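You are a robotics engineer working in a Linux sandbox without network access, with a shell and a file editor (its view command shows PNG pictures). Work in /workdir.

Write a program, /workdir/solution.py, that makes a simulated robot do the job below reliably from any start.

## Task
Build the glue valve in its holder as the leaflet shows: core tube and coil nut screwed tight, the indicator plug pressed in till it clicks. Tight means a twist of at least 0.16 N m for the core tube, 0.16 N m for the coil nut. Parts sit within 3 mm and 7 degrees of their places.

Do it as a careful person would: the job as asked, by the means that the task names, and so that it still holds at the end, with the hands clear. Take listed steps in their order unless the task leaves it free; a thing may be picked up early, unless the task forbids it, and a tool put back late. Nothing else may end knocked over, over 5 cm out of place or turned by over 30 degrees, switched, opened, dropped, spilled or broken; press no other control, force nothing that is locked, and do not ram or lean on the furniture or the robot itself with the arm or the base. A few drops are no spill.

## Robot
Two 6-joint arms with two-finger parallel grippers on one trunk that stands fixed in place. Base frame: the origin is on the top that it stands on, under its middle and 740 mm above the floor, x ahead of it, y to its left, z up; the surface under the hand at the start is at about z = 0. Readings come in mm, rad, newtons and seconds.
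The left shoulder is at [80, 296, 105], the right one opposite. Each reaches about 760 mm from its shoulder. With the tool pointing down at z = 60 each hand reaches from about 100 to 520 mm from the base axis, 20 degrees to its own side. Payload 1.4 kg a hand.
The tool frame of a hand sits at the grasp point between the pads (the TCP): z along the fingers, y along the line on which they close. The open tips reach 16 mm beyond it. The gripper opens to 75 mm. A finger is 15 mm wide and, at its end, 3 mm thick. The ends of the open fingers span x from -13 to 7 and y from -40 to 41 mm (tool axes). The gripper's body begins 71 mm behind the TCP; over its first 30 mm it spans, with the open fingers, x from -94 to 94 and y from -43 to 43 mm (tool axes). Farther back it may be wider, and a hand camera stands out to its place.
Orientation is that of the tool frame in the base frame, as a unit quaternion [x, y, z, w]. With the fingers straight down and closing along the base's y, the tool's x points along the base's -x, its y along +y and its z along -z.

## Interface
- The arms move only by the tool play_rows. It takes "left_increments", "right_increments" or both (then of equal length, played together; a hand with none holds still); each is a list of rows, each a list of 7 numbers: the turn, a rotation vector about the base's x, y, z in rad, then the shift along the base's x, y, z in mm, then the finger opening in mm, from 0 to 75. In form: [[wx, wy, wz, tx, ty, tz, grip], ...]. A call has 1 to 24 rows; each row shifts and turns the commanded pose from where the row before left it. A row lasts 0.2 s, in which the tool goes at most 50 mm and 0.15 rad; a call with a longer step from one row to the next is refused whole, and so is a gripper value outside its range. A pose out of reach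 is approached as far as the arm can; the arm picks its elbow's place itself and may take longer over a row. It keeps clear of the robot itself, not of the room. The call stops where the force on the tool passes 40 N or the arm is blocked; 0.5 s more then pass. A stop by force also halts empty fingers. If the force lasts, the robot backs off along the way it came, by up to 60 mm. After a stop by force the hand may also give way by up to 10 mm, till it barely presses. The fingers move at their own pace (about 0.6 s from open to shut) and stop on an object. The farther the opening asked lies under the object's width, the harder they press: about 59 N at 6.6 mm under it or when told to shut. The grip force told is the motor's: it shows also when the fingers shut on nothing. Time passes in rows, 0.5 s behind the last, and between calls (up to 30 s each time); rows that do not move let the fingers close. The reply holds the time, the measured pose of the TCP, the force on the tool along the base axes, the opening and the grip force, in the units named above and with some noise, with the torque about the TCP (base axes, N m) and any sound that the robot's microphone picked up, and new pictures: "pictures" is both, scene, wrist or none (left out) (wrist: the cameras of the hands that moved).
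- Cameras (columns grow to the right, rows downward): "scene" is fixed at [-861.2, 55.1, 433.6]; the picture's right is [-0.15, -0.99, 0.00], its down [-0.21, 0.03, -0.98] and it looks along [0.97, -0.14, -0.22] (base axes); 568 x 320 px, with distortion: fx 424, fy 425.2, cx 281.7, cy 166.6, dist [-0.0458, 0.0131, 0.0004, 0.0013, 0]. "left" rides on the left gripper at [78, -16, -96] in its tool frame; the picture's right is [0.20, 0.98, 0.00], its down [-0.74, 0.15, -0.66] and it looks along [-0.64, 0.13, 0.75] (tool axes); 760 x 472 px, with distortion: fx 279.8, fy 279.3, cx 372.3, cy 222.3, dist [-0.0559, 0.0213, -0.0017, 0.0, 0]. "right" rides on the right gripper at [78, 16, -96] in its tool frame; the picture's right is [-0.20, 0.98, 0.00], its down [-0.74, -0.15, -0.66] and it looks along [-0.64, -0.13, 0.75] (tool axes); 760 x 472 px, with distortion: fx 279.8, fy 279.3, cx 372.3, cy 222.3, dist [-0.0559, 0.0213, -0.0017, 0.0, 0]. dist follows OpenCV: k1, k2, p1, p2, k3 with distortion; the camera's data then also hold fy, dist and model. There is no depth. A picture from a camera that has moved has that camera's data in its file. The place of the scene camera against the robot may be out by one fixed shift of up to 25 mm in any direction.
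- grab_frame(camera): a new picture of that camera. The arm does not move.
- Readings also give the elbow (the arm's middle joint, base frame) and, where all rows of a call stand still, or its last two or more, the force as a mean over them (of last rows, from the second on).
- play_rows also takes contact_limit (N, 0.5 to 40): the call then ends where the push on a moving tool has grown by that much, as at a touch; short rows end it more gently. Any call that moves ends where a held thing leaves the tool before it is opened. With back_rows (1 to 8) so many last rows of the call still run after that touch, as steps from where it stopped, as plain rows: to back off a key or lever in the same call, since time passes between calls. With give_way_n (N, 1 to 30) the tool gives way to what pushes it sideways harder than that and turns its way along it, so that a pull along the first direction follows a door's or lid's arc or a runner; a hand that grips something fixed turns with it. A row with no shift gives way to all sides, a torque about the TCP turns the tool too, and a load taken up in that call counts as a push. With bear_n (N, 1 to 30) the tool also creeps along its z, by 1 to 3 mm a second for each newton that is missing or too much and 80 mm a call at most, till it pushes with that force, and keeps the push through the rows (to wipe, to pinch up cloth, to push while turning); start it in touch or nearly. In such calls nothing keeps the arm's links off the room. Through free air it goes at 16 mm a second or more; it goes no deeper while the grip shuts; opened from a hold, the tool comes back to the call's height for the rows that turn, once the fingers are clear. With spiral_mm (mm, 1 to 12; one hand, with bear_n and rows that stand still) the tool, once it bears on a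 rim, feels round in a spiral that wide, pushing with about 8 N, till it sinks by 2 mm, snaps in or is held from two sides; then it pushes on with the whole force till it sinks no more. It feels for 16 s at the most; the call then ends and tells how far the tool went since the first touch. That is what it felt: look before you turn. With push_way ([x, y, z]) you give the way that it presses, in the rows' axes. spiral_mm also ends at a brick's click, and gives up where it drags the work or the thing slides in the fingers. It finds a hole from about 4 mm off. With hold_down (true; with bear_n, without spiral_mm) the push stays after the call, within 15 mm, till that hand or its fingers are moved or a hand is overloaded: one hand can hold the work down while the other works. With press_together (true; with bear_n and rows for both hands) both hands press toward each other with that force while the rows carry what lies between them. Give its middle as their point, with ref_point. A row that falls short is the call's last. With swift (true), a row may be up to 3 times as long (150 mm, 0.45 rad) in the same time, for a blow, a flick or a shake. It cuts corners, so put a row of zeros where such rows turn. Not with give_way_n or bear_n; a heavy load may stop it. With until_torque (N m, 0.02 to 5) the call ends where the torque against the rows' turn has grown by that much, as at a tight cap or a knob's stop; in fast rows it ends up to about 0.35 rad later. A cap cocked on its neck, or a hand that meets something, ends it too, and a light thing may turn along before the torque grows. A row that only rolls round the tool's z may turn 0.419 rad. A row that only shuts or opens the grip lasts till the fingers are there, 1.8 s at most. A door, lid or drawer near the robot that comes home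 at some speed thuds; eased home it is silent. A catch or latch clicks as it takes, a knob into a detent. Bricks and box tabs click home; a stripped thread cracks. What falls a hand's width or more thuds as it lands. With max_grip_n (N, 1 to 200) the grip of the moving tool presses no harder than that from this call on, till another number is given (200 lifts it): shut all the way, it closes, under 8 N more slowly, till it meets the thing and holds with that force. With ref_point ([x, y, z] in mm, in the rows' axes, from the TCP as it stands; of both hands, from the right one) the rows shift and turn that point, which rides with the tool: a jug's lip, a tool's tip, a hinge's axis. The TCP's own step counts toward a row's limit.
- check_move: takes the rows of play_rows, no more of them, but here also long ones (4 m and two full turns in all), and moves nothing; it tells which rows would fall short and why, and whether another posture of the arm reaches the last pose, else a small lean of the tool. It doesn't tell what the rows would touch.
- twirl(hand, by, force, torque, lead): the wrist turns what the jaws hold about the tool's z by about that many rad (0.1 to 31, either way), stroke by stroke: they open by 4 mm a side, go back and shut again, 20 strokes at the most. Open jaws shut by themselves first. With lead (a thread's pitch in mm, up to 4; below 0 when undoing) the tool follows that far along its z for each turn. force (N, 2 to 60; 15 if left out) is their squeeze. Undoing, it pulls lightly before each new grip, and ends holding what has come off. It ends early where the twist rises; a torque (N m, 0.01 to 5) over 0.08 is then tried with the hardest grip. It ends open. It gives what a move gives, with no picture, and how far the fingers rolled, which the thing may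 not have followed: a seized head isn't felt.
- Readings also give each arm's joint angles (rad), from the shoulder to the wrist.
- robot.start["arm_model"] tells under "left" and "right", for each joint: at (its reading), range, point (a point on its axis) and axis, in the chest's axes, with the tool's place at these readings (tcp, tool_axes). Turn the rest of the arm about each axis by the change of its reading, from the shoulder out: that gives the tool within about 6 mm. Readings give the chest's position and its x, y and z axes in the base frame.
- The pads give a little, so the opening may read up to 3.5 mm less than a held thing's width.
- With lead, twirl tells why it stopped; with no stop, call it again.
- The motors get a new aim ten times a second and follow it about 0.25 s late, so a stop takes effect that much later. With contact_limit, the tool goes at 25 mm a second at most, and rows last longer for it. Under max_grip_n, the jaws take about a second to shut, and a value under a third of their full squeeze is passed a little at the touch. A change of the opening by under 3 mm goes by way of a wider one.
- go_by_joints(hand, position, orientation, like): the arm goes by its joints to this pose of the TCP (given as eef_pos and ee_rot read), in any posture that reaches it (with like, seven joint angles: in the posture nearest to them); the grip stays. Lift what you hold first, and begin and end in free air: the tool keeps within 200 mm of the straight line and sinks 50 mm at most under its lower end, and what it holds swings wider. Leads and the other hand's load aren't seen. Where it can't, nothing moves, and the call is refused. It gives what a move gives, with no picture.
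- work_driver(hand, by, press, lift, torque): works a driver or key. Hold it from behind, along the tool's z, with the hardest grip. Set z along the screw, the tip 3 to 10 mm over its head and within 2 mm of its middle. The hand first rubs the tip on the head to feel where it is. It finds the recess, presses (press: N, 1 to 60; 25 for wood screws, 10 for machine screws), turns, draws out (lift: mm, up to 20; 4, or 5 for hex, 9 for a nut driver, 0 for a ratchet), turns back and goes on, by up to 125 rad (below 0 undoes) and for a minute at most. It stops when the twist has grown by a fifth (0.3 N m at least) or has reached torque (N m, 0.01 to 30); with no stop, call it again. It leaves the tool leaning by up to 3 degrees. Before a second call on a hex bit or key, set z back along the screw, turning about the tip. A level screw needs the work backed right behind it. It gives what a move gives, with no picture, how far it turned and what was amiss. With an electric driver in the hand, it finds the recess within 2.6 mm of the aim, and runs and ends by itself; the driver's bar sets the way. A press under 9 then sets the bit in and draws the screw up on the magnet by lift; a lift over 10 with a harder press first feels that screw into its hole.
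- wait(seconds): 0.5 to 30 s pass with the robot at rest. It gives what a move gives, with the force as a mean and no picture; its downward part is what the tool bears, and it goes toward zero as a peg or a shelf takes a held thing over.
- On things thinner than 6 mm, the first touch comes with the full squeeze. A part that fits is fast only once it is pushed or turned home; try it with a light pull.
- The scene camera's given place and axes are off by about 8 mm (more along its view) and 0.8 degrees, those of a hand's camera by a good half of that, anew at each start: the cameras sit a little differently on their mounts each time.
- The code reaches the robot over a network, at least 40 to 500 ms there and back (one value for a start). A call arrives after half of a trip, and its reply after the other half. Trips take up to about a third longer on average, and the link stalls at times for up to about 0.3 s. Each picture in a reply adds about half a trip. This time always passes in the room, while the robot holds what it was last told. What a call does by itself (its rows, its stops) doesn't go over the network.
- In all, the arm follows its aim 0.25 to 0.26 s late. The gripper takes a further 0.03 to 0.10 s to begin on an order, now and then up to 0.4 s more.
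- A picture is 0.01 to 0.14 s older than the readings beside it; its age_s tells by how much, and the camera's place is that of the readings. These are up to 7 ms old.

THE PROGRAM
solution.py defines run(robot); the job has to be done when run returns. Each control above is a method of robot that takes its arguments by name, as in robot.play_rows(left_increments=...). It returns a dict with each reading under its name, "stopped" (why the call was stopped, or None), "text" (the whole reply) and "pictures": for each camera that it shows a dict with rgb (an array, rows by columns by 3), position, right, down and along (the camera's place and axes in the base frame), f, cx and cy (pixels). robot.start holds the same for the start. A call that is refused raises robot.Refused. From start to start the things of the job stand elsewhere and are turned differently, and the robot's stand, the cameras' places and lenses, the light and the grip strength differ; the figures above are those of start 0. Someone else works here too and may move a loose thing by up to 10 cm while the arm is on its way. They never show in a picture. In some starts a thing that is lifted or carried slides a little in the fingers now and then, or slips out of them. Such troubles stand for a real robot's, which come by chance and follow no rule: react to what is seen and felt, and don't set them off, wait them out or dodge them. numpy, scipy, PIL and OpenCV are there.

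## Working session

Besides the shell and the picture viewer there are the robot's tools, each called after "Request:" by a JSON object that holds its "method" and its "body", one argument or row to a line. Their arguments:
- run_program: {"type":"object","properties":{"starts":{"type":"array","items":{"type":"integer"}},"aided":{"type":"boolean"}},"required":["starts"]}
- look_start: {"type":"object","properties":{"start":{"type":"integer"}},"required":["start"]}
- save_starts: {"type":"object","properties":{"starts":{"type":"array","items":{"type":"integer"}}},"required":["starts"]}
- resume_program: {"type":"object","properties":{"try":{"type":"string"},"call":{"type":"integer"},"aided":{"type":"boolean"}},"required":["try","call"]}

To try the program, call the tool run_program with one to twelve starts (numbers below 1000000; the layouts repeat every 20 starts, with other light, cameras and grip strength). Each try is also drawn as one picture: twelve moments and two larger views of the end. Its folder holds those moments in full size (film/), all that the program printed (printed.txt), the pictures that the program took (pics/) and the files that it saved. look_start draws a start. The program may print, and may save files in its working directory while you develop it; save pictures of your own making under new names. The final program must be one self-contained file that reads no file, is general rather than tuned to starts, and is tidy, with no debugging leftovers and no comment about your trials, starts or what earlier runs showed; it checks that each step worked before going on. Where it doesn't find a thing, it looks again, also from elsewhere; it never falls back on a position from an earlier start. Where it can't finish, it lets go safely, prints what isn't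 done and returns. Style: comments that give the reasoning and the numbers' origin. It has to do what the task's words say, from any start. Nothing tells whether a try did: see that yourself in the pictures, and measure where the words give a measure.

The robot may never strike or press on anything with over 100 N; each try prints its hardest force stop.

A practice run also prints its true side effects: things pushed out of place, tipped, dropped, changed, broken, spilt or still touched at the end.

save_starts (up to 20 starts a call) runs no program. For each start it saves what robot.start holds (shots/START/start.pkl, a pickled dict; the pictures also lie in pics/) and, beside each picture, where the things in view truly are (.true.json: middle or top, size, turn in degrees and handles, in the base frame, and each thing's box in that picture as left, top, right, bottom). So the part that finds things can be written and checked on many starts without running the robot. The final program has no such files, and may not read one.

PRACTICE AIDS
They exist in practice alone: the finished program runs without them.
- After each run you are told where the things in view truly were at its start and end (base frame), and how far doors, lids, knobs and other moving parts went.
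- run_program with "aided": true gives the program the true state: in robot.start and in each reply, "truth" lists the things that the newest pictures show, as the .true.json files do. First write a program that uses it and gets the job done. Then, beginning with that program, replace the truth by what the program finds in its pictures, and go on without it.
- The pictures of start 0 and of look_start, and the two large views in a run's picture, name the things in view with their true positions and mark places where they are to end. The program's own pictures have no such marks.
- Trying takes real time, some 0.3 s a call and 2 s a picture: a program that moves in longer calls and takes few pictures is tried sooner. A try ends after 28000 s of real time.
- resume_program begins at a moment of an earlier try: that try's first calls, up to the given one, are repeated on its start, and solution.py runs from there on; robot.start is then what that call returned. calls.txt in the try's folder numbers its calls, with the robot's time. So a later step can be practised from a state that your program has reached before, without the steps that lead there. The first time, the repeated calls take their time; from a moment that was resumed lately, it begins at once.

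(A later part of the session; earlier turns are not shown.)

```bash
cd /workdir; cat src/k_plan.py
```

```text
# ---------------------------------------------------------------- where parts go, and how to hold them

class Step:
    """How a part goes in: its nose (a height on it) enters at the mouth (a point) of its mate.

    Depths count down from there. clear: it passes over what is built so far. gates: it has to be
    lined up, and it is through. lead: the hand has to bring it this far. enough: seen this deep, it is past any catch
    (or on its thread). seat: it ends. grips: (height of the pads on it, its width there, directions,
    how poor a hold that is). yaws: its allowed turns against the mate, if it is not round.
    """

    def __init__(self, mate, mouth, nose, depths, grips, yaws=None, squeeze=30, gates=((0, 2.5),)):
        self.mate, self.mouth, self.nose = mate, mouth, nose
        self.clear, self.lead, self.enough, self.seat = depths
        self.grips, self.yaws, self.squeeze, self.gates = grips, yaws, squeeze, gates


ANY = range(0, 360, 10)
BESIDE_SOCKET = (*range(-20, 21, 10), *range(150, 211, 10))     # farther round, a closing finger meets it and turns the coil
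STEPS = {
    'body': Step('holder', (0, 0, 35.8), 0, (-7, 10, 8, 10), [(20, 36, (0, 180), 0), (33.5, 19.7, ANY, 3)], yaws=(0,)),
    'nozzle': Step('body', (0, 0, 35.3), 20.8, (-28, 3.5, 24, 26.5), [(33.2, 12.9, ANY, 0), (25.5, 12.9, ANY, 2), (13, 7.2, ANY, 4)],
                   gates=((0, 1.5),)),
    'needle': Step('body', (0, 0, 35.3), 14.8, (-22, 6, 6, 8.5), [(30, 12.6, ANY, 0), (20, 12.6, ANY, 3)]),
    'spring': Step('needle', (0, 0, 48), 0, (-8, 6, 4.5, 8), [(15.3, 12, ANY, 0), (8, 12, ANY, 3)], squeeze=15),
    'tube': Step('body', (0, 0, 35.7), 0, (-42, 6.5, 4.5, 9.7), [(28, 18, ANY, 0)], gates=((-24, -20), (0, 2.5))),
    'coil': Step('tube', (0, 0, 50), 0, (-22, 36, 33, 36), [(20, 35.8, BESIDE_SOCKET, 0), (34.5, 35.8, ANY, 4)], yaws=(180,)),
    'nut': Step('tube', (0, 0, 65), 0, (-7, 6, 4, 14), [(11, 26.2, ANY, 0), (7, 26.2, ANY, 3)]),
    'plug': Step('coil', (33.3, 0, 26), 0, (-17, 8, 5.5, 8), [(22, 17.8, (0, 180), 0), (27, 21.6, (90, 270), 3)], yaws=(0, 180)),
}


def place_of(world, name, depth, yaw=0):
    """A part's pose on its way into the valve."""
    step = STEPS[name]
    mouth = apply(world.at(step.mate), step.mouth)
    facing = heading(world.at('coil' if name == 'plug' else 'holder')[:, 0])
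    return pose(mouth - (depth + step.nose) * Z) @ turn(Z, facing + yaw)


def depth_of(world, name):
    return place_of(world, name, 0)[2, 3] - world.at(name)[2, 3]


def at_valve(world, name):
    """Whether a part is on, in or over its place."""
    return norm((world.last_seen(name) - place_of(world, name, 0))[:2, 3]) < 15


def lifted(T, heights):
    """Poses (..., 4, 4) raised by each of some heights: (..., n, 4, 4)."""
    return pose(np.outer(heights, Z)) @ T[..., None, :, :]


@functools.lru_cache
def grasps_of(name):
    """All ways to hold a part, as a table.

    `tool` is the tool's pose in the part's frame. Grasps of one `kind` differ only by a turn
    about the part's axis. A thin part that lies is held by the very ends of the pads, and
    one that has rolled against something, as a last resort, from end to end.
    """
    rows = []
    for height, width, directions, poor in STEPS[name].grips:
        for lean, back in itertools.product(np.arange(-150, 151, 7.5), (0, 2, 3.5) if width < 14 else (0, 2)):
            if not back or 40 < abs(lean) < 140:
                tools = pose(height * Z) @ turn(Z, directions) @ turn(Y, 180 - lean) @ pose(-PAD - back * Z)
                free = gap_to([(MODELS[name], np.eye(4))], moved_balls(tools, hand_balls(width + 2))) > .5
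                # The hand may come 4 mm too deep; a finger should not then land on the part.
                risky = gap_to([(MODELS[name], np.eye(4))], moved_balls(tools @ pose(4 * Z), hand_balls(width + 12))) < .5
                kind = len(rows)
                rows += [(tools[k], width, kind, poor + back / 2 + 8 * risky[k]) for k in np.flatnonzero(free)]
    length = 2 * middle_of(name)[0][2]
    for way in (90, -90) if name in ROUND and length < 60 else ():
        rows += [(tool, length, -1, 25) for tool in pose(length / 2 * Z) @ turn(Z, ANY) @ turn(X, way) @ pose(-PAD - 2 * Z)]
    return np.rec.array(rows, [('tool', float, (4, 4)), ('width', float), ('kind', int), ('poor', float)])


Move = collections.namedtuple('Move', 'cost arm grasp spot')       # spot None: into the valve


class Planner:
    """Chooses arms and grasps for a part. `spent` (mm and degrees) is taken off the safety margins."""

    def __init__(self, world, name, spent=0):
        self.world, self.name, self.step, self.grasps, self.spent = world, name, STEPS[name], grasps_of(name), spent
        self.things, self.arms = world.placed(but=[name]), list(world.arms.values())

    def cost(self, arm, poses, openings):
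        """How poorly an arm can run through each row of tool poses; infinite if it can't."""
        q = arm.angles(poses)
        slack = np.minimum(arm.links.slack(q), np.nan_to_num(q[..., 2]) / DEG - 30).min(1)
        ok = (slack + self.spent > 3.5) & (abs(np.diff(q, axis=1)).max((1, 2)) < 1)
        cost = np.full(len(poses), np.inf)
        if ok.any():
            balls = moved_balls(poses[ok], hand_balls(np.broadcast_to(openings, ok.shape)[ok, None]))
            tips, rest = balls[:, :, FINGERTIP], np.concatenate([balls[:, :, ~FINGERTIP], link_balls(arm, q[ok])[:, :, 3:]], 2)
            gap, floor = gap_to(self.things, tips).min(1), height_of(tips).min(1)
            other = self.world.other(arm)
            wide = np.min([gap_to(self.things, rest), height_of(rest)], (0, 2))
            wide = np.minimum(wide, gap_to_arm(other, other.home, rest[:, 0]) + 5)
            reach = norm(poses[ok, 0, :2, 3] - arm.links.base[:2])
            posture = (q[ok, 0, 4] / DEG / 60) ** 2 + (q[ok, 0, 5] / DEG / 100) ** 2 + (np.maximum(reach - 400, 0) / 100) ** 2
            with np.errstate(divide='ignore'):
                tight = [4, 1.5, 1, 10] / np.maximum(np.c_[slack[ok] - 3, gap - 1, floor - .7, wide - 5] + self.spent, 0)
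            # What looks like clutter may be the floor beyond the bench's edge, so it only weighs heavily.
            cost[ok] = posture + tight.sum(1) + 25 * (self.world.gap_to_clutter(rest[:, 0]) < 10)
        return cost

    def on_bench(self, arm, T, among=True):
        """The cost of each grasp for taking the part from a pose, or for leaving it there."""
        tools = T @ self.grasps.tool
        ok = among & (abs(tools[:, 2, 1]) < .08) & (tools[:, 2, 2] < -.5)       # pads upright, hand from above
        cost = np.full(len(tools), np.inf)
        if ok.any():
            cost[ok] = self.cost(arm, lifted(tools[ok], (0, 14, 30)), self.grasps.width[ok] + 12)
        return cost + self.grasps.poor + 6 * (1 + tools[:, 2, 2])

    def in_valve(self, arm, tools, widths):
        """The cost of leading the part in with these tool poses (in the frame of its place)."""
        low = place_of(self.world, self.name, self.step.lead) @ tools
        ok = low[:, 2, 2] < -.3
        cost = np.full(len(tools), np.inf)
        cost[ok] = self.cost(arm, lifted(low[ok], np.linspace(0, self.step.lead - self.step.clear, 3)),
                             np.broadcast_to(widths, ok.shape)[ok] + 6)
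        # A camera that looks from above tells best how far the part is off to the side.
        sight = low[:, :3, :3] @ unit(PAD - arm.belief.value[arm.name, 'camera'][:3, 3])
        return cost + 4 * (1 - sight[:, 2] ** 2) + 2 * (1 + low[:, 2, 2])

    def to_valve(self, arm):
        """The cost of each grasp at the valve, with the part turned as suits it best."""
        costs = np.min([self.in_valve(arm, turn(Z, yaw) @ self.grasps.tool, self.grasps.width) for yaw in self.step.yaws or (0,)], 0)
        for kind in () if self.step.yaws else np.unique(self.grasps.kind):
            costs[self.grasps.kind == kind] = costs[self.grasps.kind == kind].min()
        return costs

    def best_yaw(self, arm):
        """How to turn the part in the valve, as it sits in the hand now."""
        yaws = np.array(self.step.yaws or range(0, 360, 5))
        costs = self.in_valve(arm, turn(Z, yaws) @ inv(self.world.belief.value[self.name]), arm.opening)
        return yaws[costs.argmin()] if np.isfinite(costs.min()) else None

    def strokes(self, height, width):
        """The arm, and tool poses in the part's frame, that turn it farthest clockwise in one go.

        With the hand upright the wrist's roll does that; far from the shoulder the hand has to lean.
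        """
        place, options = place_of(self.world, self.name, self.step.seat), []
        for arm, lean in itertools.product(self.arms, np.arange(-45, 46, 7.5)):
            tools = pose(height * Z) @ turn(Z, range(720, 0, -6)) @ turn(Y, 180 - lean) @ pose(-PAD)
            fine = np.tile(self.cost(arm, lifted(place @ tools[:60], (0, 10)), width + 14) < 6, 2)
            smooth = abs(np.diff(arm.angles(place @ tools), axis=0)).max(1) < .25
            runs = np.split(np.arange(120), np.flatnonzero(~(fine[:-1] & fine[1:] & smooth)) + 1)
            run = max(runs, key=len)
            options.append((len(run) - abs(lean) / 4, arm, tools[run]))
        _, arm, tools = max(options, key=lambda option: option[0] - 99 * (len(option[2]) < 8))
        if len(tools) < 8:
            raise Trouble('neither hand has room to turn the %s' % self.name)
        return arm, tools

    def cheapest(self, costs, spot=None):
        a, k = np.unravel_index(np.argmin(costs), np.shape(costs))
        return Move(costs[a][k], self.arms[a], self.grasps[k], spot)

    def where_it_is(self):
        costs = np.array([self.on_bench(arm, self.world.at(self.name)) for arm in self.arms])
        if np.isinf(costs.min()):
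            raise Trouble('neither hand can take the %s where it is' % self.name)
        return costs

    def plan(self, avoid=()):
        """The next move: into the valve, or first to a spot on the bench from where that goes well."""
        self.world.respin(self.name, Z)
        T, arms, here = self.world.at(self.name), self.arms, self.where_it_is()
        for move in avoid:                          # what has failed is tried again only if nothing else is left
            here[arms.index(move.arm), norm((self.grasps.tool - move.grasp.tool)[:, :3, :3]).max(1) < .4] += 3
        there = np.array([self.to_valve(arm) for arm in arms])
        moves = [self.cheapest(here + there)]
        if moves[0].cost > there.min() + 9 or np.isinf(there.min()):
            upright = T[2, 2] > .7
            tilts = (-90,) if self.name in ('nozzle', 'needle') else (0,) if upright else (0, -90) if T[2, 2] > -.7 else (-90, 90)
            for spot in self.spots(turn(Y, tilts)):
                onward = min((self.on_bench(arm, spot, c < there.min() + 4) + c).min() for arm, c in zip(arms, there))
                if np.isinf(onward) and T[2, 2] > -.7 and len(moves) + np.isfinite(moves[0].cost) > 1:
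                    continue
                leave = np.array([self.on_bench(arm, spot, c < here.min() + 4) for arm, c in zip(arms, here)])
                move = self.cheapest(here + leave, spot)
                moves += [move._replace(cost=3 + move.cost / 3 + min(onward, 60 - 20 * spot[2, 2]))] * int(np.isfinite(move.cost))
        move = min(moves, key=lambda move: move.cost)
        if np.isinf(move.cost):
            raise Trouble('neither hand can bring the %s into the valve' % self.name)
        return move

    def spots(self, turns):
        """Poses for the part on free bench before the robot, in one of these stances."""
        chance = np.random.default_rng(1)
        spots = chance.uniform((190, -330), (430, 330), (1500, 2))
        bare = (self.world.wood_at(spots[:, None] + np.mgrid[-40:41:10, -40:41:10].reshape(2, -1).T) > -.3).all(1)
        free = gap_to(self.things, spots[:, None] @ np.eye(2, 4) + [0, 0, 10, 0], 100) > 60
        return [resting(self.name, turn(Z, chance.uniform(0, 360)) @ chance.choice(turns), spot) for spot in spots[bare & free][:250]]

    def spot_for(self, arm):
        """Where to leave the part as the hand holds it now: at rest if that can be, else as it is turned."""
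        self.world.respin(self.name, -arm.T[:3, 2])
        held, ways = self.world.belief.value[self.name], ways_to_rest(self.name)
        for R in [*ways[:2][::-1 if self.name == 'nozzle' else 1], *ways[2:], pose(R=self.world.at(self.name)[:3, :3])]:
            spots = np.array(self.spots([R]))
            costs = self.cost(arm, lifted(spots @ inv(held), (1, 14, 30)), arm.opening + 9)
            if np.isfinite(costs.min()):
                return spots[costs.argmin()]
        raise Trouble('no place to put the %s down' % self.name)
```

```bash
cd /workdir; cat src/l_handle.py src/n_task.py
```

```text
# ---------------------------------------------------------------- taking and leaving parts

class Hands(Rig):
    @staticmethod
    def stance(arm, inward, reach, height, pitch):
        """A posture with the tool in the arm's own plane; `inward` and `pitch` in degrees."""
        swivel = turn(Z, -inward * np.sign(arm.links.base[1]))
        return arm.angles(pose((*arm.links.base[:2], height)) @ swivel @ pose(reach * X) @ turn(Y, 180 - pitch))

    def choose_home(self, arm):
        """Where an idle arm waits: swung outward, as far as the wall allows."""
        homes = np.array([self.stance(arm, -outward, 180, 160, 3) for outward in range(0, 61, 10)])
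        arm.home = homes[np.cumprod(self.room(arm, homes[1:])[:, 0] > 30).sum()]

    def park(self, arm):
        if norm(arm.q - arm.home) > .1:
            self.travel(arm, arm.home)

    def make_way(self, arm):
        """Park the other arm; if this one bars its way, this one first."""
        try:
            self.park(self.world.other(arm))
        except Trouble:
            self.park(arm)
            self.park(self.world.other(arm))

    def raised(self, arm, q, mm):
        """A posture with the tool higher by leaning the shoulder back, and no other joint moved."""
        return q - np.multiply.outer(mm, [0, 1, 0, 0, 0, 0]) / -arm.links.jacobian(q)[2, 1]

    def sink(self, arm, mm):
        """Lower (or raise) the tool with the shoulder alone: the other joints stick, so it does not stray."""
        self.follow(arm, self.raised(arm, arm.q, -np.linspace(0, mm, int(abs(mm)) + 2)[1:]))

    def above(self, arm, T, mm):
        """A tool pose higher up: straight, or on the shoulder's arc where the wrist is at its end."""
        straight = pose(mm * Z) @ T
        return straight if arm.links.slack(arm.angles(straight)) > 2 else arm.tool(self.raised(arm, arm.angles(T), mm))

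    def lift(self, arm, mm):
        """Go up; a held part that is in the valve comes out of it all the way."""
        held = self.held_by(arm)
        if held and at_valve(self.world, held):
            mm = max(mm, depth_of(self.world, held) - STEPS[held].clear + 3)
        self.line(arm, self.above(arm, arm.T, mm), 4)

    def overhead(self, arm, T):
        """A posture over a tool pose, with the hand and its load clear of any loose part."""
        q = arm.angles(self.above(arm, T, 30))
        return self.raised(arm, q, max(0, 76 - self.room(arm, q[None])[0, 1]))

    def viewpoint(self, arm, points, distances, across=None):
        """A free posture from which the camera shows these points, from the side of `across` if given."""
        target, eye = points.mean(0), self.world.belief.value[arm.name, 'camera'][:3, 3]
        sights = (turn(Z, range(0, 360, 15))[:, None] @ turn(Y, range(110, 180, 12))).reshape(-1, 1, 1, 4, 4)
        # The target stands 22 degrees off the tool's axis: in the picture, and clear of the fingers.
        poses = pose(target) @ sights @ pose(np.outer(distances, -Z))[:, None] @ turn(Z, range(0, 360, 20)) @ turn(Y, 22) @ pose(-eye)
        q = arm.angles(poses.reshape(-1, 4, 4))
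        q = q[(arm.links.slack(q) > 5) & (q[:, 2] > 25 * DEG)]
        eyes = arm.tool(q)[:, :3] @ np.r_[eye, 1]
        merit = -norm(eyes - target) / 150 - (q[:, 4] ** 2 + q[:, 5] ** 2) / 10
        if across is not None:
            merit += 2 * norm(np.cross(unit(target - eyes), unit(across))) + abs(np.cross(unit(target - eyes), unit(across))[:, 2])
        other = self.world.other(arm)
        hiding, found = self.world.placed() + [(hand_model(round(other.opening)), other.T)], []
        order = np.argsort(-merit)
        for some in np.array_split(order, len(order) // 100 + 1) if len(order) else ():
            for k in some[(self.room(arm, q[some]) > [35, 76]).all(1)][:30]:
                sight = points - eyes[k]
                found.append((merit[k] + 4 * np.mean(first_hit(hiding, eyes[k], unit(sight)) > norm(sight) - 1), k))
            if len(found) > 100:
                break
        return q[max(found)[1]] if found else None

    def lookout(self, points, across=None):
        """A picture of some points by the nearer hand that is free and can see them, or None."""
        for arm in sorted(self.world.arms.values(), key=lambda arm: norm(arm.links.base - points.mean(0))):
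            with contextlib.suppress(Trouble):
                self.make_way(arm)
                view = self.viewpoint(arm, points, (190, 240, 310), across)
                if view is not None:
                    self.fingers(arm, 75)
                    self.travel(arm, view)
                    return self.look(arm)

    def find(self, name, near, within, shots, looks=16):
        """Look for a thing, from ever new places, till two pictures agree on it."""
        world, shots, checks = self.world, list(shots), 0
        spots = near + np.mgrid[-1:1:11j, -1:1:11j].T.reshape(-1, 2) * within
        spots = np.insert(spots[(norm(spots - near) <= within) & (spots[:, 0] > 100)], 2, 10, 1)
        spots = spots[gap_to(world.placed(but=MODELS.keys() - {'leaflet'}), np.insert(spots, 3, 0, 1)[:, None]) > 20]
        order = norm(spots[:, :2] - near) / within
        for _ in range(looks):
            finder = Finder(world, name, shots, near, within)
            sighting = finder.best()
            if sighting and sighting.views > 1 and (sighting.usual or checks):
                return finder.accept(sighting)
            if sighting and (checks := checks + 1) % 3:
                points = apply(sighting.T, part_points(name)[:, :3])
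                shot = self.lookout(points, points.mean(0) - shots[-1].eye)
            else:
                # Next is the spot that pictures have shown least, the nearer ones first.
                seen = sum((label_at(finder.paints[shot], shot.pixels(spots[None]))[0] != HIDDEN) * (250 / norm(spots - shot.eye)) ** 2 for shot in shots)
                k = (seen + order).argmin()
                order[k] += 2
                shot = self.lookout(spots[k] + 25 * np.array([X, -X, Y, -Y]))
            shots += [shot] * bool(shot)
        raise NotFound('the %s is not to be found' % name)

    def expect(self, arm, name, least=.35):
        """Look whether a part, and any other loose thing in view, is where it should be."""
        world, shot = self.world, self.look(arm)
        fit = shot.seen.get(name)
        missing = [other for other in LOOSE if other != name and other in world.carrier and world.is_gone(shot, other)]
        for other in missing:
            world.lose(other)
        if missing or fit is None or fit.quality < least or fit.surprise > 5:
            raise Trouble('the %s is not seen where it was' % (missing + [name])[0])

    def reach(self, arm, goal, look):
        """Bring the open fingers down to the pose goal(), with a look() at each stage."""
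        self.travel(arm, self.overhead(arm, goal()))
        look(.35)
        self.line(arm, self.above(arm, goal(), 30))
        self.settle(arm, self.above(arm, goal(), 30), PAD, 2.5, 3, 6)
        self.line(arm, self.above(arm, goal(), 14), 5)
        look(.3)
        self.settle(arm, self.above(arm, goal(), 14), PAD, 1.2, 1.5, 4)
        self.line(arm, pose(2 * Z) @ goal(), 4)
        self.settle(arm, goal(), PAD, .7, 1.5, .7)
        look(.22)
        self.settle(arm, goal(), PAD, .7, 1.5, .7)

    def seize(self, name, move):
        world, arm, grasp = self.world, move.arm, move.grasp
        self.make_way(arm)
        self.fingers(arm, grasp.width + 12)
        middle = carry(-world.at(name)[:3, :3] @ middle_of(name)[0])
        world.belief.loosen(name, middle @ spread((2, 2, 0), (0, 0, 6.1)) @ middle.T)     # it may have been nudged
        self.reach(arm, lambda: world.at(name) @ grasp.tool, lambda least: self.expect(arm, name, least))
        self.fingers(arm, 0, STEPS[name].squeeze)
        if not -4 < arm.opening - grasp.width < 2:
            raise Trouble('the fingers closed to %.0f mm on the %s' % (arm.opening, name))
        world.grasped(name, arm)
        self.look(arm)

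    def take(self, name, move):
        self.seize(name, move)
        self.lift(move.arm, 30)
        self.expect(move.arm, name, .3)

    def let_go(self, arm, name):
        """Open the fingers a little and lift them clear."""
        self.play(arm, [arm.q])
        self.world.attach(name, None)
        self.fingers(arm, arm.opening + 9)
        self.lift(arm, 24)

    def put_down(self, name, arm, spot):
        world = self.world
        goal = lambda height: pose(height * Z) @ spot @ inv(world.belief.value[name])
        self.make_way(arm)
        self.travel(arm, self.overhead(arm, goal(0)))
        self.line(arm, goal(12))
        self.look(arm)
        self.settle(arm, goal(8), PAD, 3, 1, 4)
        self.line(arm, goal(-1), 3)
        self.look(arm)
        self.let_go(arm, name)
        world.belief.loosen(name, spread((2, 2, 1), 2))
        self.look(arm)


# ---------------------------------------------------------------- the job

class Job(Builder):
    def survey(self):
        """Look round with both hands; find the holder, which also tells the arms' errors, and then the rest."""
        world = self.world
        for arm in world.arms.values():
            arm.home = self.stance(arm, 0, 180, 160, 3)
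            self.park(arm)
        for arm in world.arms.values():
            pictures = []
            for inward, far in (0, 0), (30, 0), (60, 0), (60, 1), (30, 1), (0, 1):
                self.travel(arm, self.stance(arm, inward, *((250, 235, 22) if far else (190, 165, 3))))
                pictures.append(self.picture(arm))
                world.shots.append(Shot(pictures[-1], arm))
            world.learn_camera(arm, pictures)
            self.park(arm)
        self.find('holder', np.array([350, 0]), 450, world.shots)
        world.set_down('leaflet', find_leaflet(world), spread(1, 1))
        for name in LOOSE:
            world.lost[name] = world.at('holder') @ pose(-100 * Y)
            sighting = (finder := Finder(world, name, world.shots, world.at('holder')[:2, 3], 450)).best()
            if sighting and sighting.views > 1 and sighting.usual:
                finder.accept(sighting)
        for arm in world.arms.values():
            self.choose_home(arm)
        for name in list(world.lost):
            with contextlib.suppress(Trouble):
                in_rack = name in IN_RACK and 'rack' in world.carrier
                self.find(name, world.at('rack' if in_rack else 'holder')[:2, 3], 150 if in_rack else 450, world.shots)
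        world.map_clutter()

    def catch_up(self, name):
        """Find again whatever has been moved or has fallen, first within 150 mm of where it was.

        The part in work may have landed in the valve. Other things can wait till their turn.
        """
        world = self.world
        if name in IN_RACK and not at_valve(world, name):
            world.lose('rack')
        for thing in filter(world.lost.__contains__, LOOSE):
            with contextlib.suppress(Trouble):
                if not (thing == name and at_valve(world, name) and self.inspect(name)):
                    self.find(thing, world.lost[thing][:2, 3], 150, self.recent, 10)
        if name in world.lost:
            self.find(name, world.at('holder')[:2, 3], 450, self.recent, 24)

    def bring(self, name, failed):
        """Take a part and put it into the valve, or down where it can be taken better."""
        move = Planner(self.world, name).plan(failed)
        failed.append(move)
        self.snapped = False
        self.take(name, move)
        if move.spot is not None:
            self.put_down(name, move.arm, move.spot)
            failed.clear()
            return
        self.insert(name, move.arm)
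        if name == 'plug':
            self.press(name, move.arm)
        self.let_go(move.arm, name)
        self.world.lose(name)
        if not self.inspect(name, self.look(move.arm)):
            raise Trouble('the %s did not stay in the valve' % name)

    def recover(self):
        """Bring the hands up and empty after a trouble, with a held part left on the bench."""
        for arm in sorted(self.world.arms.values(), key=lambda arm: arm.T[2, 3]):
            if self.held_by(arm) == 'plug' and self.snapped:
                self.fixed.add('plug')
                self.let_go(arm, 'plug')
            held = self.held_by(arm)
            if not held and arm.grip < 5:
                self.fingers(arm, arm.opening + 12)
            gap, height = self.room(arm, arm.q[None])[0]
            if held or height < (130 if gap < 15 else 60):
                with contextlib.suppress(Trouble):
                    self.lift(arm, 25)
            held = self.held_by(arm)
            if held:
                self.look(arm)
                self.put_down(held, arm, Planner(self.world, held).spot_for(arm))

    def assemble(self, name):
        world, step, failed, trouble, searches = self.world, STEPS[name], [], None, 0
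        if name == 'plug':
            world.may_have_turned('coil', 3)
        for _ in range(12):
            for built in PARTS[:PARTS.index(name)]:     # the valve has play in its holder
                world.belief.loosen(built, spread(.15, .15))
            try:
                if trouble or name in world.lost:
                    self.recover()
                    world.lose(name)
                    self.catch_up(name)
                    trouble = None
                if name in THREADED and (name in self.fixed or self.is_in(name)):
                    if name == 'nut' and name not in self.fixed:
                        self.straighten('coil')
                    self.screw(name, *THREADED[name])
                    if self.depth(name) > step.seat - 2.5:
                        return
                    raise Trouble('it is tight before it is down')
                if name in self.fixed or name != 'plug' and self.is_in(name):
                    return
                self.bring(name, failed)
            except self.setbacks as error:
                print(trouble := '%s: %s' % (name, error))
                if (searches := searches + isinstance(error, NotFound)) == 3:
                    break
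        raise Trouble('the %s is not in place' % name)

    def check(self):
        """Look at the finished valve from two sides."""
        world, outer, seen = self.world, ('body', 'coil', 'nut', 'plug'), set()
        for name in outer:
            world.belief.loosen(name, spread(1, 2))
        points = np.vstack([apply(world.at(name), part_points(name)[::4, :3]) for name in outer])
        for across in world.at('holder')[:3, :2].T:
            shot = self.lookout(points, across)
            seen |= {name for name, fit in shot.seen.items() if fit.quality > .3} if shot else set()
        amiss = [name for name in outer if name not in seen or not self.is_in(name, STEPS[name].seat - 2.5, 7)]
        print('Not seen in place at the end: %s.' % ', '.join(amiss) if amiss else 'The valve is built.')


def run(robot):
    job, to_do = Job(robot), list(PARTS)
    try:
        job.survey()
        while to_do:
            job.assemble(to_do[0])
            to_do.pop(0)
        job.check()
    except job.setbacks as trouble:
        print('Not done: %s (%s)' % (', '.join(to_do), trouble))
    with contextlib.suppress(*job.setbacks):
        job.recover()
        for arm in job.world.arms.values():
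            job.make_way(arm)
```

```bash
cd /workdir; cat src/m_build.py
```

```text
# ---------------------------------------------------------------- putting parts into the valve

# Where a part is tried in turn (mm): a miss is mostly the picture's, and under a millimetre.
TRIES = [(0, 0, 0), (0, 0, 0), *apply(pose(), [(.8, 0, 0), (-.8, 0, 0), (0, .8, 0), (0, -.8, 0)]),
         (1.1, 1.1, 0), (-1.1, -1.1, 0), (1.1, -1.1, 0), (-1.1, 1.1, 0)]
SPECK = np.mgrid[-3:4, -3:4, 0:1].T.reshape(-1, 3)      # points of a level square, 6 mm wide
TIGHT = .16         # N m
# Height of the pads and width of the knurled ring, and the twist to aim for. The nut's twist goes
# through the tube: were it the greater, the tube would turn on and take the coil along.
THREADED = {'tube': (10.5, 30, .45), 'nut': (11, 26.2, .25)}


class Builder(Hands):
    def __init__(self, robot):
        super().__init__(robot)
        self.fixed = set()          # parts that are on their thread or have clicked: pulling them would lift the valve

    def depth(self, name):
        return depth_of(self.world, name)

    def yaw(self, name):
        return heading(self.world.at(name)[:, 0]) - heading(place_of(self.world, name, 0)[:, 0])

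    def is_in(self, name, depth=None, degrees=12):
        """Whether a part stands in the valve deep enough, upright and turned as the leaflet shows."""
        T, step = self.world.at(name), STEPS[name]
        turned = min(abs((self.yaw(name) - yaw + 180) % 360 - 180) for yaw in step.yaws) if step.yaws else 0
        return (norm((T - place_of(self.world, name, 0))[:2, 3]) < 3 and self.depth(name) > (depth or step.enough)
                and angle_between(T[:3, 2], Z) < 6 + 6 * (name == 'spring') and turned < degrees)

    def goal(self, name, depth, yaw):
        """The tool's pose that has the held part at this depth."""
        return place_of(self.world, name, depth, yaw) @ inv(self.world.belief.value[name])

    def doubt(self, name):
        """How well it is known (mm) where a part's nose is, sideways from its mate."""
        (T, G), (mate, H) = self.world.frame(name), self.world.frame(STEPS[name].mate)
        nose = apply(T, STEPS[name].nose * Z)
        return np.sqrt(self.world.belief.cov((carry(nose - T[:3, 3]) @ G - carry(nose - mate[:3, 3]) @ H)[:2]).trace())

    def witnesses(self, arm, name):
        """The arms whose cameras see a held part and its mate; the free one goes to look from the side."""
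        world, step, other = self.world, STEPS[name], self.world.other(arm)
        points = np.vstack([apply(world.at(thing), part_points(thing)[:, :3]) for thing in (name, step.mate)])
        points = points[norm(points - apply(world.at(step.mate), step.mouth)) < 45]
        view = self.viewpoint(other, points, (200, 240, 290, 340), points.mean(0) - arm.camera_frame()[0][:3, 3])
        with contextlib.suppress(Trouble):
            if view is not None:
                self.travel(other, view)
                self.look(other)
                return [arm, other]
        return [arm]

    def hover(self, arm, name, place, eyes, ease=1):
        """Hold the part so that 3 mm of the shoulder's swing alone bring the tool to place()."""
        nose = apply(self.world.belief.value[name], STEPS[name].nose * Z)
        over = lambda: arm.tool(self.raised(arm, arm.angles(place()), 3.))
        if arm.T[2, 3] - over()[2, 3] > 9:
            self.settle(arm, pose((arm.T[2, 3] - place()[2, 3]) * Z) @ place(), nose, 1, 1.5, 3)
            self.line(arm, pose(3 * Z) @ over(), 4)
        for _ in range(3):
            self.realign(arm)
            self.settle(arm, over(), nose, .35 * ease, 1.2, 1.2)
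            for eye in eyes:
                self.look(eye)
            if self.settle(arm, over(), nose, .5 * ease, 1.5, 1.5, tries=0):
                break

    def offer(self, arm, name, place, eyes):
        """Line a part up and lower it. Aimed 8 mm deep, it presses on a rim with a few newtons."""
        self.hover(arm, name, place, eyes)
        self.sink(arm, (arm.T - place())[2, 3] + 8)

    def stir(self, arm, place):
        """On its needle the spring flops up to 3 mm aside, and the tube may land on it. Led round twice
        in a circle that wide, it drags the spring to the end of its play and then slips over it."""
        share = np.linspace(0, 1, 25)
        circle = turn(Z, 900 * share)[:, :3, 0] * np.minimum(3, 24 * np.minimum(share, 1 - share))[:, None]
        self.follow(arm, arm.angles(pose(circle - 7 * Z) @ place))

    def offer_corner(self, arm, attempt, eyes):
        """The body fits its pocket to about 0.3 mm and a degree, which is closer than a picture tells.

        Tilted by 5 degrees both ways it dips one corner in by 3 mm. It is slid against the two walls
        there and turned to and fro till it drops. The corners away from the inlet come first.
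        """
        def tilted(corner, depth, slide):
            T = place_of(self.world, 'body', depth) @ pose(slide * corner) @ turn(np.cross(Z, corner), 5)
            return T @ inv(self.world.belief.value['body'])

        slack = lambda corner: min(arm.links.slack(arm.angles(tilted(corner, -6, -2))), 4)
        corners = sorted((-X - Y, -X + Y, X - Y, X + Y), key=slack, reverse=True)
        corner = corners[attempt % max(sum(slack(corner) > 1 for corner in corners), 1)]
        self.line(arm, tilted(corner, -7, -2), 4)
        self.hover(arm, 'body', lambda: tilted(corner, -3, -2), eyes, 2)
        dip = self.raised(arm, arm.q, -np.linspace(0, -1 - self.depth('body'), 5)[1:])
        slide = arm.angles(np.array([tilted(corner, -1 + k / 6, k - 2) for k in range(1, 7)]))
        press = self.raised(arm, slide[-1], -np.arange(1., 9))
        sweep = press[-1] + np.outer(3.5 * np.sin(np.arange(1, 21) * np.pi / 10), [0, 0, 0, 0, 0, DEG])
        self.follow(arm, np.vstack([dip, slide, press, sweep]))

    def insert(self, name, arm):
        """Carry the held part over the valve and lead it in."""
        world, step = self.world, STEPS[name]
        yaw = Planner(world, name, spent=2.5).best_yaw(arm)
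        if yaw is None:
            raise Trouble('the %s does not sit in the fingers as planned' % name)
        self.travel(arm, arm.angles(self.above(arm, self.goal(name, step.clear, yaw), 6)))
        world.may_have_turned(name, 3)
        self.expect(arm, name, .3)
        eyes = [arm]
        for gate, past in step.gates:
            for k, aside in enumerate(TRIES):
                if len(eyes) == 1 and (k == 1 or not k and self.doubt(name) > .6):
                    eyes = self.witnesses(arm, name)
                if name == 'body':
                    self.offer_corner(arm, k, eyes)
                else:
                    self.offer(arm, name, lambda: pose(aside) @ self.goal(name, gate, yaw), eyes)
                if gate < 0 and self.depth(name) < past:
                    self.stir(arm, self.goal(name, gate, yaw))
                self.look(arm)
                # A nozzle that is held low stops on the fingertips at once; its shank is in, so it is let go.
                if self.depth(name) > past or name == 'nozzle' and k > 2:
                    break
                self.sink(arm, gate - (7 if name == 'body' else 4) - self.depth(name))
            else:
                raise Trouble('the %s does not go in' % name)
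        if self.depth(name) < step.lead - 1 or name == 'body':
            self.line(arm, self.goal(name, step.lead + 1, yaw), 3)
            self.look(arm)

    def press(self, name, arm):
        """Push with growing force till the snap is heard; from 16 N on the valve would tip in its holder.

        A plug that sits askew in the fingers does not snap. Let go, it rights itself in the socket.
        """
        for _ in range(3):
            for force in (4, 5, 7, 9, 11):
                if not self.snapped:
                    self.play(arm, [arm.aim] * 8, bear_n=force, push_way=[0, 0, -1])
            self.realign(arm)
            if self.snapped:
                return self.fixed.add(name)
            self.world.attach(name, None)
            self.fingers(arm, arm.opening + 8)
            self.fingers(arm, 0, STEPS[name].squeeze)
            self.world.grasped(name, arm)
            self.world.belief.loosen(name, self.world.slip(name))
            self.look(arm)
        raise Trouble('it does not click')

    def straighten(self, name):
        """Turn the coil on its tube till it points as the leaflet shows, before the nut clamps it."""
        world = self.world
        world.may_have_turned(name, 4)
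        self.lookout(apply(world.at(name), MODELS[name][-1].corners))
        for _ in range(3):
            if self.is_in(name, degrees=3):
                return
            planner = Planner(world, name)
            move = planner.cheapest(planner.where_it_is())
            self.seize(name, move)
            try:
                if not self.is_in(name):
                    self.line(move.arm, self.goal(name, self.depth(name), 180), 4)
                for _ in range(2):
                    self.settle(move.arm, self.goal(name, self.depth(name), 180), PAD, 1, 1, 1.5, tries=6)
                    self.look(move.arm)
            finally:
                self.let_go(move.arm, name)
            world.may_have_turned(name, 2)
            self.look(move.arm)

    def shows_in_valve(self, name, shot, yaw):
        """Look for a part at all depths of its way in, and set it down at the one that fits best."""
        world, step, fits = self.world, STEPS[name], []
        mate, G = world.frame(step.mate)
        play, wobble = {'needle': (.4, 2), 'spring': (1, 3)}.get(name, (.4, 1))

        def expect(depth):
            T = place_of(world, name, depth, yaw)
            world.set_down(name, T, spread((play, play, 1.2), (wobble, wobble, 3)), carry(T[:3, 3] - mate[:3, 3]) @ G)

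        deepest = 8 if name == 'nozzle' else step.seat          # from 13 mm on, the collar hides the nozzle
        for depth in np.arange(deepest, max(deepest - 28, -3), -2.5):
            expect(depth)
            fit = world.fit(shot, name)
            fits.append((fit.quality * (fit.count >= 20) - fit.surprise / 30, depth, fit))
        merit, depth, fit = max(fits, key=lambda one: one[0])
        expect(depth)
        if name == 'nozzle':
            merit *= np.mean(label_at(shot.paints, shot.pixels(apply(fit.T, SPECK + 32 * Z)[None])) == BRASS) > .6
        if merit > .3:
            world.absorb(shot, name, fit)
        return merit > .3

    def nozzle_is_down(self):
        """Seen from above, the empty bore is blue: log(blue / red) is 1.4 or more over the wood's. With brass in it, under 0.6."""
        bore = apply(self.world.at('body'), SPECK + 28 * Z)
        if not (shot := self.lookout(bore)):
            return False
        pixels = shot.pixels(apply(self.world.at('body'), SPECK + 31 * Z)[None])
        red, blue, _ = np.median(sample(tints(shot.rgb), pixels)[0], axis=0) - shot.arm.wood
        if blue - red < .9:
            self.world.set_down('nozzle', place_of(self.world, 'nozzle', STEPS['nozzle'].seat), spread(.5, 1))
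        return blue - red < .9

    def inspect(self, name, shot=None):
        """Whether a part that left the hand is in the valve: by the picture at hand, else by new ones.

        The picture at hand is from above and tells the depth poorly, so it can only confirm.
        """
        last, place = self.world.lost[name], place_of(self.world, name, STEPS[name].lead)
        points = apply(place, part_points(name)[:, :3])
        points = points[points[:, 2] >= np.median(points[:, 2])]
        for k in range(bool(not shot), 2 if name == 'nozzle' else 3):
            if k:
                shot = self.lookout(points, points.mean(0) - shot.eye if shot else X + Y)
            if shot and self.shows_in_valve(name, shot, heading(last[:, 0]) - heading(place[:, 0])) and (k or self.is_in(name)):
                return True
            self.world.set_down(name, last, spread(1, 1))
            self.world.lose(name)
        return name == 'nozzle' and self.nozzle_is_down()

    def twist(self, arm, name, again=False):
        """The torque against a clockwise turn about a part's axis, with the joints' friction in it."""
        if again:
            self.play(arm, [arm.aim])
        lever = (arm.T[:3, 3] - self.world.at(name)[:3, 3]) / 1000
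        return (self.reply[arm.name + '_moment'] + np.cross(lever, self.reply[arm.name + '_force']))[2]

    def stroke(self, arm, name, poses):
        """Turn the hand through these poses, and tell the twist after every third (18 degrees)."""
        for k in range(1, len(poses) - 2, 3):
            self.follow(arm, arm.angles(poses[k:k + 3]))
            yield self.twist(arm, name)

    def screw(self, name, height, width, aim):
        """Turn a part down its thread, stroke by stroke, till it is tight.

        The joints' friction shows in the twist, so each reading is taken against those of the
        earlier strokes at the same angle, the first of them made with open fingers. They scatter by
        0.03 N m, so a high one is read three times. It is also tight if the pads slip above the limit.
        """
        world = self.world
        arm, tools = Planner(world, name).strokes(height, width)
        axis = inv(world.at('holder')) @ place_of(world, name, 0)
        poses = lambda up: world.at('holder') @ axis @ pose((up - self.depth(name)) * Z) @ tools
        tight = lambda: twists[-1] > aim or min(twists[-2:]) > 2 * TIGHT or min(twists[-5:]) > TIGHT + .02
        self.make_way(arm)
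        self.fingers(arm, width + 16)
        self.reach(arm, lambda: poses(0)[0], lambda _: self.look(arm))
        free, twists = [list(self.stroke(arm, name, poses(-1)))], [0]
        while not tight():
            if len(twists) > 200:                   # ten turns; either thread has less than seven
                raise Trouble('it does not get tight')
            self.follow(arm, arm.angles(poses(1)[::-1]))
            self.realign(arm)
            self.look(arm)
            self.settle(arm, poses(0)[0], PAD, .8, 1.5, 1.5)
            self.fingers(arm, 0, 45)
            if abs(arm.opening - width) > 4:
                raise Trouble('the fingers do not find it')
            self.fixed.add(name)
            readings = []
            for reading, usual in zip(self.stroke(arm, name, poses(-1)), np.median(free, axis=0)):
                readings.append(reading)
                if reading - usual > TIGHT:
                    reading = np.mean([reading] + [self.twist(arm, name, again=True) for _ in range(2)])
                twists.append(reading - usual)
                if tight():
                    break
            free.append(readings)
            self.play(arm, [arm.q])
            self.fingers(arm, width + 16)
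            world.belief.value[name] = pose(-len(readings) / 20 * Z) @ world.at(name)      # about 1 mm a turn
            world.belief.loosen(name, spread((.1, .1, .5), .3))
        print('The %s is tight: %.2f N m.' % (name, max(twists[-5:])))
        self.lift(arm, 30)
        self.look(arm)
```

```bash
cd /workdir; cat src/i_room.py src/j_motion.py
```

```text
# ---------------------------------------------------------------- room to move

def finger_balls():
    """Balls (x, y from the pad, z, radius) that fill a finger's wedge."""
    balls = []
    for z in (14.5, 11, 7, 2, -4, -11, -20, -30, -41, -53):
        far, thick = np.interp(-z, [-14, 8, 58], [-2.7, -21.6, -62]), np.interp(-z, [-16, 8, 58], [3.2, 6.2, 26])
        r = thick / 2
        balls += [(x, r, z, r) for x in np.linspace(7.3 - r, far + r, int(np.clip((7.3 - far) / thick, 3, 5)))]
    return np.array(balls)


FINGER = finger_balls()
PALM = np.array([(x, y, -75, 14) for x in (-58, -40, -22) for y in (-50, -25, 0, 25, 50)]
                + [(-44, 0, -112, 42), (-44, 0, -160, 42), (30, 0, -105, 24), (78, 16, -98, 22), (78, -16, -98, 22)])
HAND = np.vstack([FINGER, FINGER * [1, -1, 1, 1], PALM])
FINGERTIP = HAND[:, 2] > -25


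def hand_balls(opening):
    """The hand's balls for an opening, or for a stack of them."""
    outward = np.outer(np.repeat([1, -1, 0], [len(FINGER), len(FINGER), len(PALM)]), [0, .5, 0, 0])
    return HAND + np.multiply.outer(opening, outward)


@functools.lru_cache
def part_points(name):
    """Points on a part's edges, as balls of no size."""
    points = np.vstack([solid.edges(eye, 7)[0] for solid in MODELS[name] for eye in (np.array([300, 200, 400.]), np.array([-300, -200, -400.]))])
    points = points[np.unique(np.round(points / 5), axis=0, return_index=True)[1]]
    return np.c_[points, np.zeros(len(points))]


def moved_balls(T, balls):
    centres = balls[..., :3] @ np.swapaxes(T[..., :3, :3], -1, -2) + T[..., None, :3, 3]
    return np.concatenate([centres, np.broadcast_to(balls[..., 3:], centres.shape[:-1] + (1,))], -1)


def link_balls(arm, q):
    """Balls along the upper arm and the forearm (up to 80 mm thick), the wrist and the motor that juts from it."""
    _, joints, axes = arm.links.chain(q)
    share = np.linspace(0, 1, 6)[:, None]
    centres = np.concatenate([joints[..., k, None, :] * (1 - share) + joints[..., k + 1, None, :] * share for k in (1, 2)]
                             + [joints[..., 4:5, :] - [[0], [60]] * axes[..., 4:5, :]], -2)
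    return np.concatenate([centres, np.full(centres.shape[:-1] + (1,), 45.)], -1)


def gap_to_arm(arm, q, balls):
    """From an arm in a posture, less 60 mm: at up to that distance the robot's own guard stops the arms."""
    theirs = np.vstack([moved_balls(arm.tool(q), np.vstack([hand_balls(75)[::8], PALM[::2], PALM[-5:]])), link_balls(arm, q)])
    mine = balls[..., (balls.reshape(-1, *balls.shape[-2:])[0, :, 3] > 20) | (np.arange(balls.shape[-2]) % 4 == 0), None, :]
    return (norm(mine[..., :3] - theirs[:, :3]) - mine[..., 3] - theirs[:, 3]).min((-1, -2)) - 60


def gap_to(placed, balls, far=40.):
    """Least distance, up to `far`, of each set of balls (n, m, 4) from (model, pose) pairs."""
    flat = balls.reshape(-1, 4)
    gap = np.full(len(flat), far)
    for model, T in placed:
        local, corners = apply(inv(T), flat[:, :3]), corners_of(model)
        outside = np.maximum(corners.min(0) - local, local - corners.max(0)).max(1)
        near = np.flatnonzero(outside - flat[:, 3] < gap)
        for solid in model if len(near) else ():
            gap[near] = np.minimum(gap[near], solid.distance(local[near]) - flat[near, 3])
    return gap.reshape(balls.shape[:-1]).min(-1)


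def height_of(balls):
    return (balls[..., 2] - balls[..., 3]).min(-1)


# ---------------------------------------------------------------- moving

# Friction keeps each joint behind its aim: degrees going up and going down, and degrees more for
# each N m that it carries. Measured at the ends of slow moves.
LAG = np.array([[.3, .4, .85, .75, .8, .7], [.3, .45, 1.15, .55, .8, .9]]) * DEG
LAG_BY_LOAD = np.array([[0, .065, 0, 0, 0, 0], [0, .12, 0, .7, 0, 0]]) * DEG
LEVER = np.array([380, 380, 300, 240, 170, 90.])     # about how many mm of the hand a rad of each joint moves


class Rig:
    """The robot's controls, for arms that stick and trail."""

    def __init__(self, robot):
        self.robot, self.reply, self.world = robot, robot.start, World(robot.start)
        self.snapped, self.recent = False, []
        self.setbacks = Trouble, robot.Refused, ValueError, cv2.error       # the last two: a fit or a pose with no solution
        for arm in self.world.arms.values():
            arm.aim, arm.home, arm.grip = arm.q, arm.q, 75.
            arm.kick = np.zeros((2, 6))             # what a pulse needs beyond the lag to start a joint

    def call(self, control, **arguments):
        self.reply = getattr(self.robot, control)(**arguments)
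        for arm in self.world.arms.values():
            arm.read(self.reply)
        self.snapped |= any(sound in self.reply['text'].partition('heard')[2][:40] for sound in ('snap', 'click'))

    def play(self, arm, aims, **options):
        """Give the motors these aims, one a row."""
        path = [arm.aim]
        for aim in np.clip(aims, *(arm.links.range + [.006, -.006]).T):
            change = change_to(*arm.links.tool(np.array([aim, path[-1]])))
            n = int(max(norm(change[:3]) / 45, norm(change[3:]) / .14)) + 1     # the limits of a row
            path += list(np.linspace(path[-1], aim, n + 1)[1:])
        poses = arm.links.tool(np.array(path))
        rows = [[*map(float, np.roll(change_to(b, a), 3)), float(arm.grip)] for a, b in zip(poses, poses[1:])]
        for first in range(0, len(rows), 24):
            self.call('play_rows', **{arm.name + '_increments': rows[first:first + 24]}, **options)
            stopped = self.reply['stopped'] or 'short by' in self.reply['text'] and 'it fell short of its aim'
            if (held := self.held_by(arm)) and arm.opening < 3:
                self.world.lose(held)
                stopped = 'the %s slipped out' % held
            if stopped:
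                self.realign(arm)
                raise Trouble('the %s arm stopped: %s' % (arm.name, stopped))
        arm.aim = path[-1]

    def realign(self, arm):
        """Give the present pose as the aim.

        Rows count from the last aim, and their sum drifts from it by 0.01 degrees a call; after
        a stop it is not known at all.
        """
        arm.aim = arm.q
        with contextlib.suppress(self.robot.Refused):
            self.call('go_by_joints', hand=arm.name, position=list(self.reply[arm.name + '_eef_pos']),
                      orientation=list(self.reply[arm.name + '_ee_rot']), like=list(self.reply[arm.name + '_joint angles']))

    @staticmethod
    def lag(arm, q, way):
        return np.where(way > 0, *LAG + LAG_BY_LOAD * abs(arm.links.weight(q)))

    def follow(self, arm, path):
        """Lead the joints through these postures, each aim ahead by the joint's lag."""
        if arm.links.slack(path).min() < min(arm.links.slack(arm.q), 0) - 2:
            raise Trouble('a move leaves the reach of the %s arm' % arm.name)
        path = np.vstack([arm.q, path])
        aims, way, mark = [], np.zeros(6), path[0]
        for q in path[1:]:
            clear = abs(q - mark) > .1 * DEG
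            way, mark = np.where(clear, np.sign(q - mark), way), np.where(clear, q, mark)
            aims.append(q + way * self.lag(arm, q, way))
        aims = [aim if abs(arm.links.angles(arm.links.tool(aim)) - aim).max() < .01 else q for aim, q in zip(aims, path[1:])]
        self.play(arm, aims + aims[-1:])

    def pulse(self, arm, wanted):
        """Move joints by fractions of a degree.

        A joint that is pulled steadily breaks loose with a jump of 0.3 degrees. A short pull
        that is taken back moves it by about 0.7 of what lies beyond a threshold; the
        thresholds are learnt from what each pulse did.
        """
        before, way = arm.q, np.sign(wanted)
        side = (way < 0).astype(int), np.arange(6)
        beyond = np.minimum(abs(wanted) / .7, abs(wanted) + .15 * DEG)
        size = 1.05 * self.lag(arm, before, way) + arm.kick[side] + beyond
        self.play(arm, [before + way * size] * 2 + [before + wanted])
        done = (arm.q - before) * way
        short = abs(wanted) - done + np.where(done < .04 * DEG, .06 * DEG, 0)
        arm.kick[side] = np.clip(arm.kick[side] + abs(way) * np.clip(.8 * short, -.25 * DEG, .25 * DEG), -.5 * DEG, .7 * DEG)

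    def settle(self, arm, goal, point=None, mm=.3, degrees=.6, height=.8, tries=12):
        """Bring the tool to a pose. `point` (tool frame) is what has to be right to `mm` sideways."""
        point = pose(np.zeros(3) if point is None else point)
        scale = 1 / np.r_[mm, mm, height, np.full(3, degrees * DEG)]
        subsets = np.array(list(itertools.product((0, 1), repeat=6)))
        for k in range(tries + 1):
            T = arm.T
            miss = change_to(goal @ point, T @ point) * scale
            if max(norm(miss[:2]), abs(miss[2]), norm(miss[3:])) < 1:
                return True
            if k == tries:
                return False
            if not np.isfinite(goal).all() or norm(miss[3:]) * degrees > 14:
                raise Trouble('the %s hand would have to swing too far so close to things' % arm.name)
            # Each joint that moves adds an error of its own (0.06 degrees at best), so move as few as will do.
            J = scale[:, None] * (carry(T[:3, :3] @ point[:3, 3]) @ arm.links.jacobian(arm.q))
            A = J * subsets[:, None, :]
            steps = np.linalg.solve(A.transpose(0, 2, 1) @ A + np.eye(6), (miss @ A)[..., None])[..., 0]
            scatter = norm(J.T) * .055 * DEG * subsets
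            self.pulse(arm, steps[(norm(miss - steps @ J.T) ** 2 + norm(scatter) ** 2).argmin()])

    def line(self, arm, goal, step=8.):
        """Go straight to a pose, `step` mm a row."""
        T = arm.T
        change = change_to(goal, T)
        n = int(max(norm(change[:3]) / step, norm(change[3:]) * 200 / step)) + 1
        self.follow(arm, arm.angles(np.array([nudge(T, change * k / n) for k in range(1, n + 1)])))

    def held_by(self, arm):
        return next((name for name, carrier in self.world.carrier.items() if carrier is arm), None)

    def room(self, arm, q):
        """For postures: the distance from all known things, and the height above the bench.

        More than 550 mm to the side the bench is not surveyed, and counts as 70 mm higher.
        """
        held = self.held_by(arm)
        balls = hand_balls(arm.opening)
        if held:
            balls = np.vstack([balls, moved_balls(self.world.belief.value[held], part_points(held))])
        balls = np.concatenate([moved_balls(arm.tool(q), balls), link_balls(arm, q)[:, 3:]], 1)
        other = self.world.other(arm)
        gap = np.minimum(gap_to(self.world.placed(but=[held]), balls), gap_to_arm(other, other.q, balls))
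        return np.c_[gap, height_of(balls - (abs(balls[..., 1:2]) > 550) * [0, 0, 70, 0])]

    def route(self, arm, goal):
        """Postures from here to `goal` that keep 20 mm from things and 75 mm above the bench.

        The height clears any loose part, wherever someone may have put it. Both margins
        shrink toward the ends. Detours lift the hand by leaning the shoulder back.
        """
        ends = np.array([arm.q, goal])
        at_ends, chance = self.room(arm, ends), np.random.default_rng(0)
        lifts = [(a, b) for a in (0, 8, 16, 28) for b in (0, 8, 16, 28)]
        detours = [ends - np.outer(lift, [0, DEG, 0, 0, 0, 0]) for lift in sorted(lifts, key=sum)]
        detours += [ends + chance.normal([0, -.4, 0, 0, 0, 0], [.2, .5, .3, .4, .2, .5], (2, 6)) * k / 150 for k in range(20, 220)]
        for via in detours:
            corners = [ends[0], *via, ends[1]]
            path = np.vstack([np.linspace(a, b, int(norm((b - a) * LEVER) / 12) + 2)[1:] for a, b in zip(corners, corners[1:])])
            if arm.links.slack(via).min() < min(2, arm.links.slack(ends).min()):
                continue
            from_ends = norm(arm.tool(path)[:, None, :3, 3] - arm.tool(ends)[:, :3, 3])
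            needed = np.minimum([20, 75], (at_ends - 1 + from_ends[..., None] * [.1, .4]).min(1))
            if (self.room(arm, path) > needed).all():
                return corners
        raise Trouble('no free way for the %s arm' % arm.name)

    def travel(self, arm, goal):
        """Go to a posture through free air, slowly near both ends."""
        corners = np.array(self.route(arm, goal))
        arm.kick *= .6
        marks = np.r_[0, np.cumsum(norm(np.diff(corners, axis=0) * LEVER) + 1e-6)]
        steps, s = list(marks[1:]), 0
        while (s := s + min(42, 8 + .6 * s, 4 + .4 * (marks[-1] - s))) < marks[-1] - 3:
            if abs(marks - s).min() > 4:
                steps.append(s)
        steps = np.unique(np.round(steps, 3))
        self.follow(arm, np.array([np.interp(steps, marks, joint) for joint in corners.T]).T)
        self.realign(arm)

    def fingers(self, arm, opening, force=200):
        arm.grip = opening
        self.play(arm, [arm.aim], max_grip_n=force)

    def picture(self, arm):
        self.play(arm, [arm.aim], pictures='wrist')
        return self.reply['pictures'][arm.name]

    def look(self, arm):
        """Take a picture and correct the poses of all that it shows."""
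        shot = Shot(self.picture(arm), arm)
        self.world.track(shot)
        self.recent = [shot]
        return shot
```

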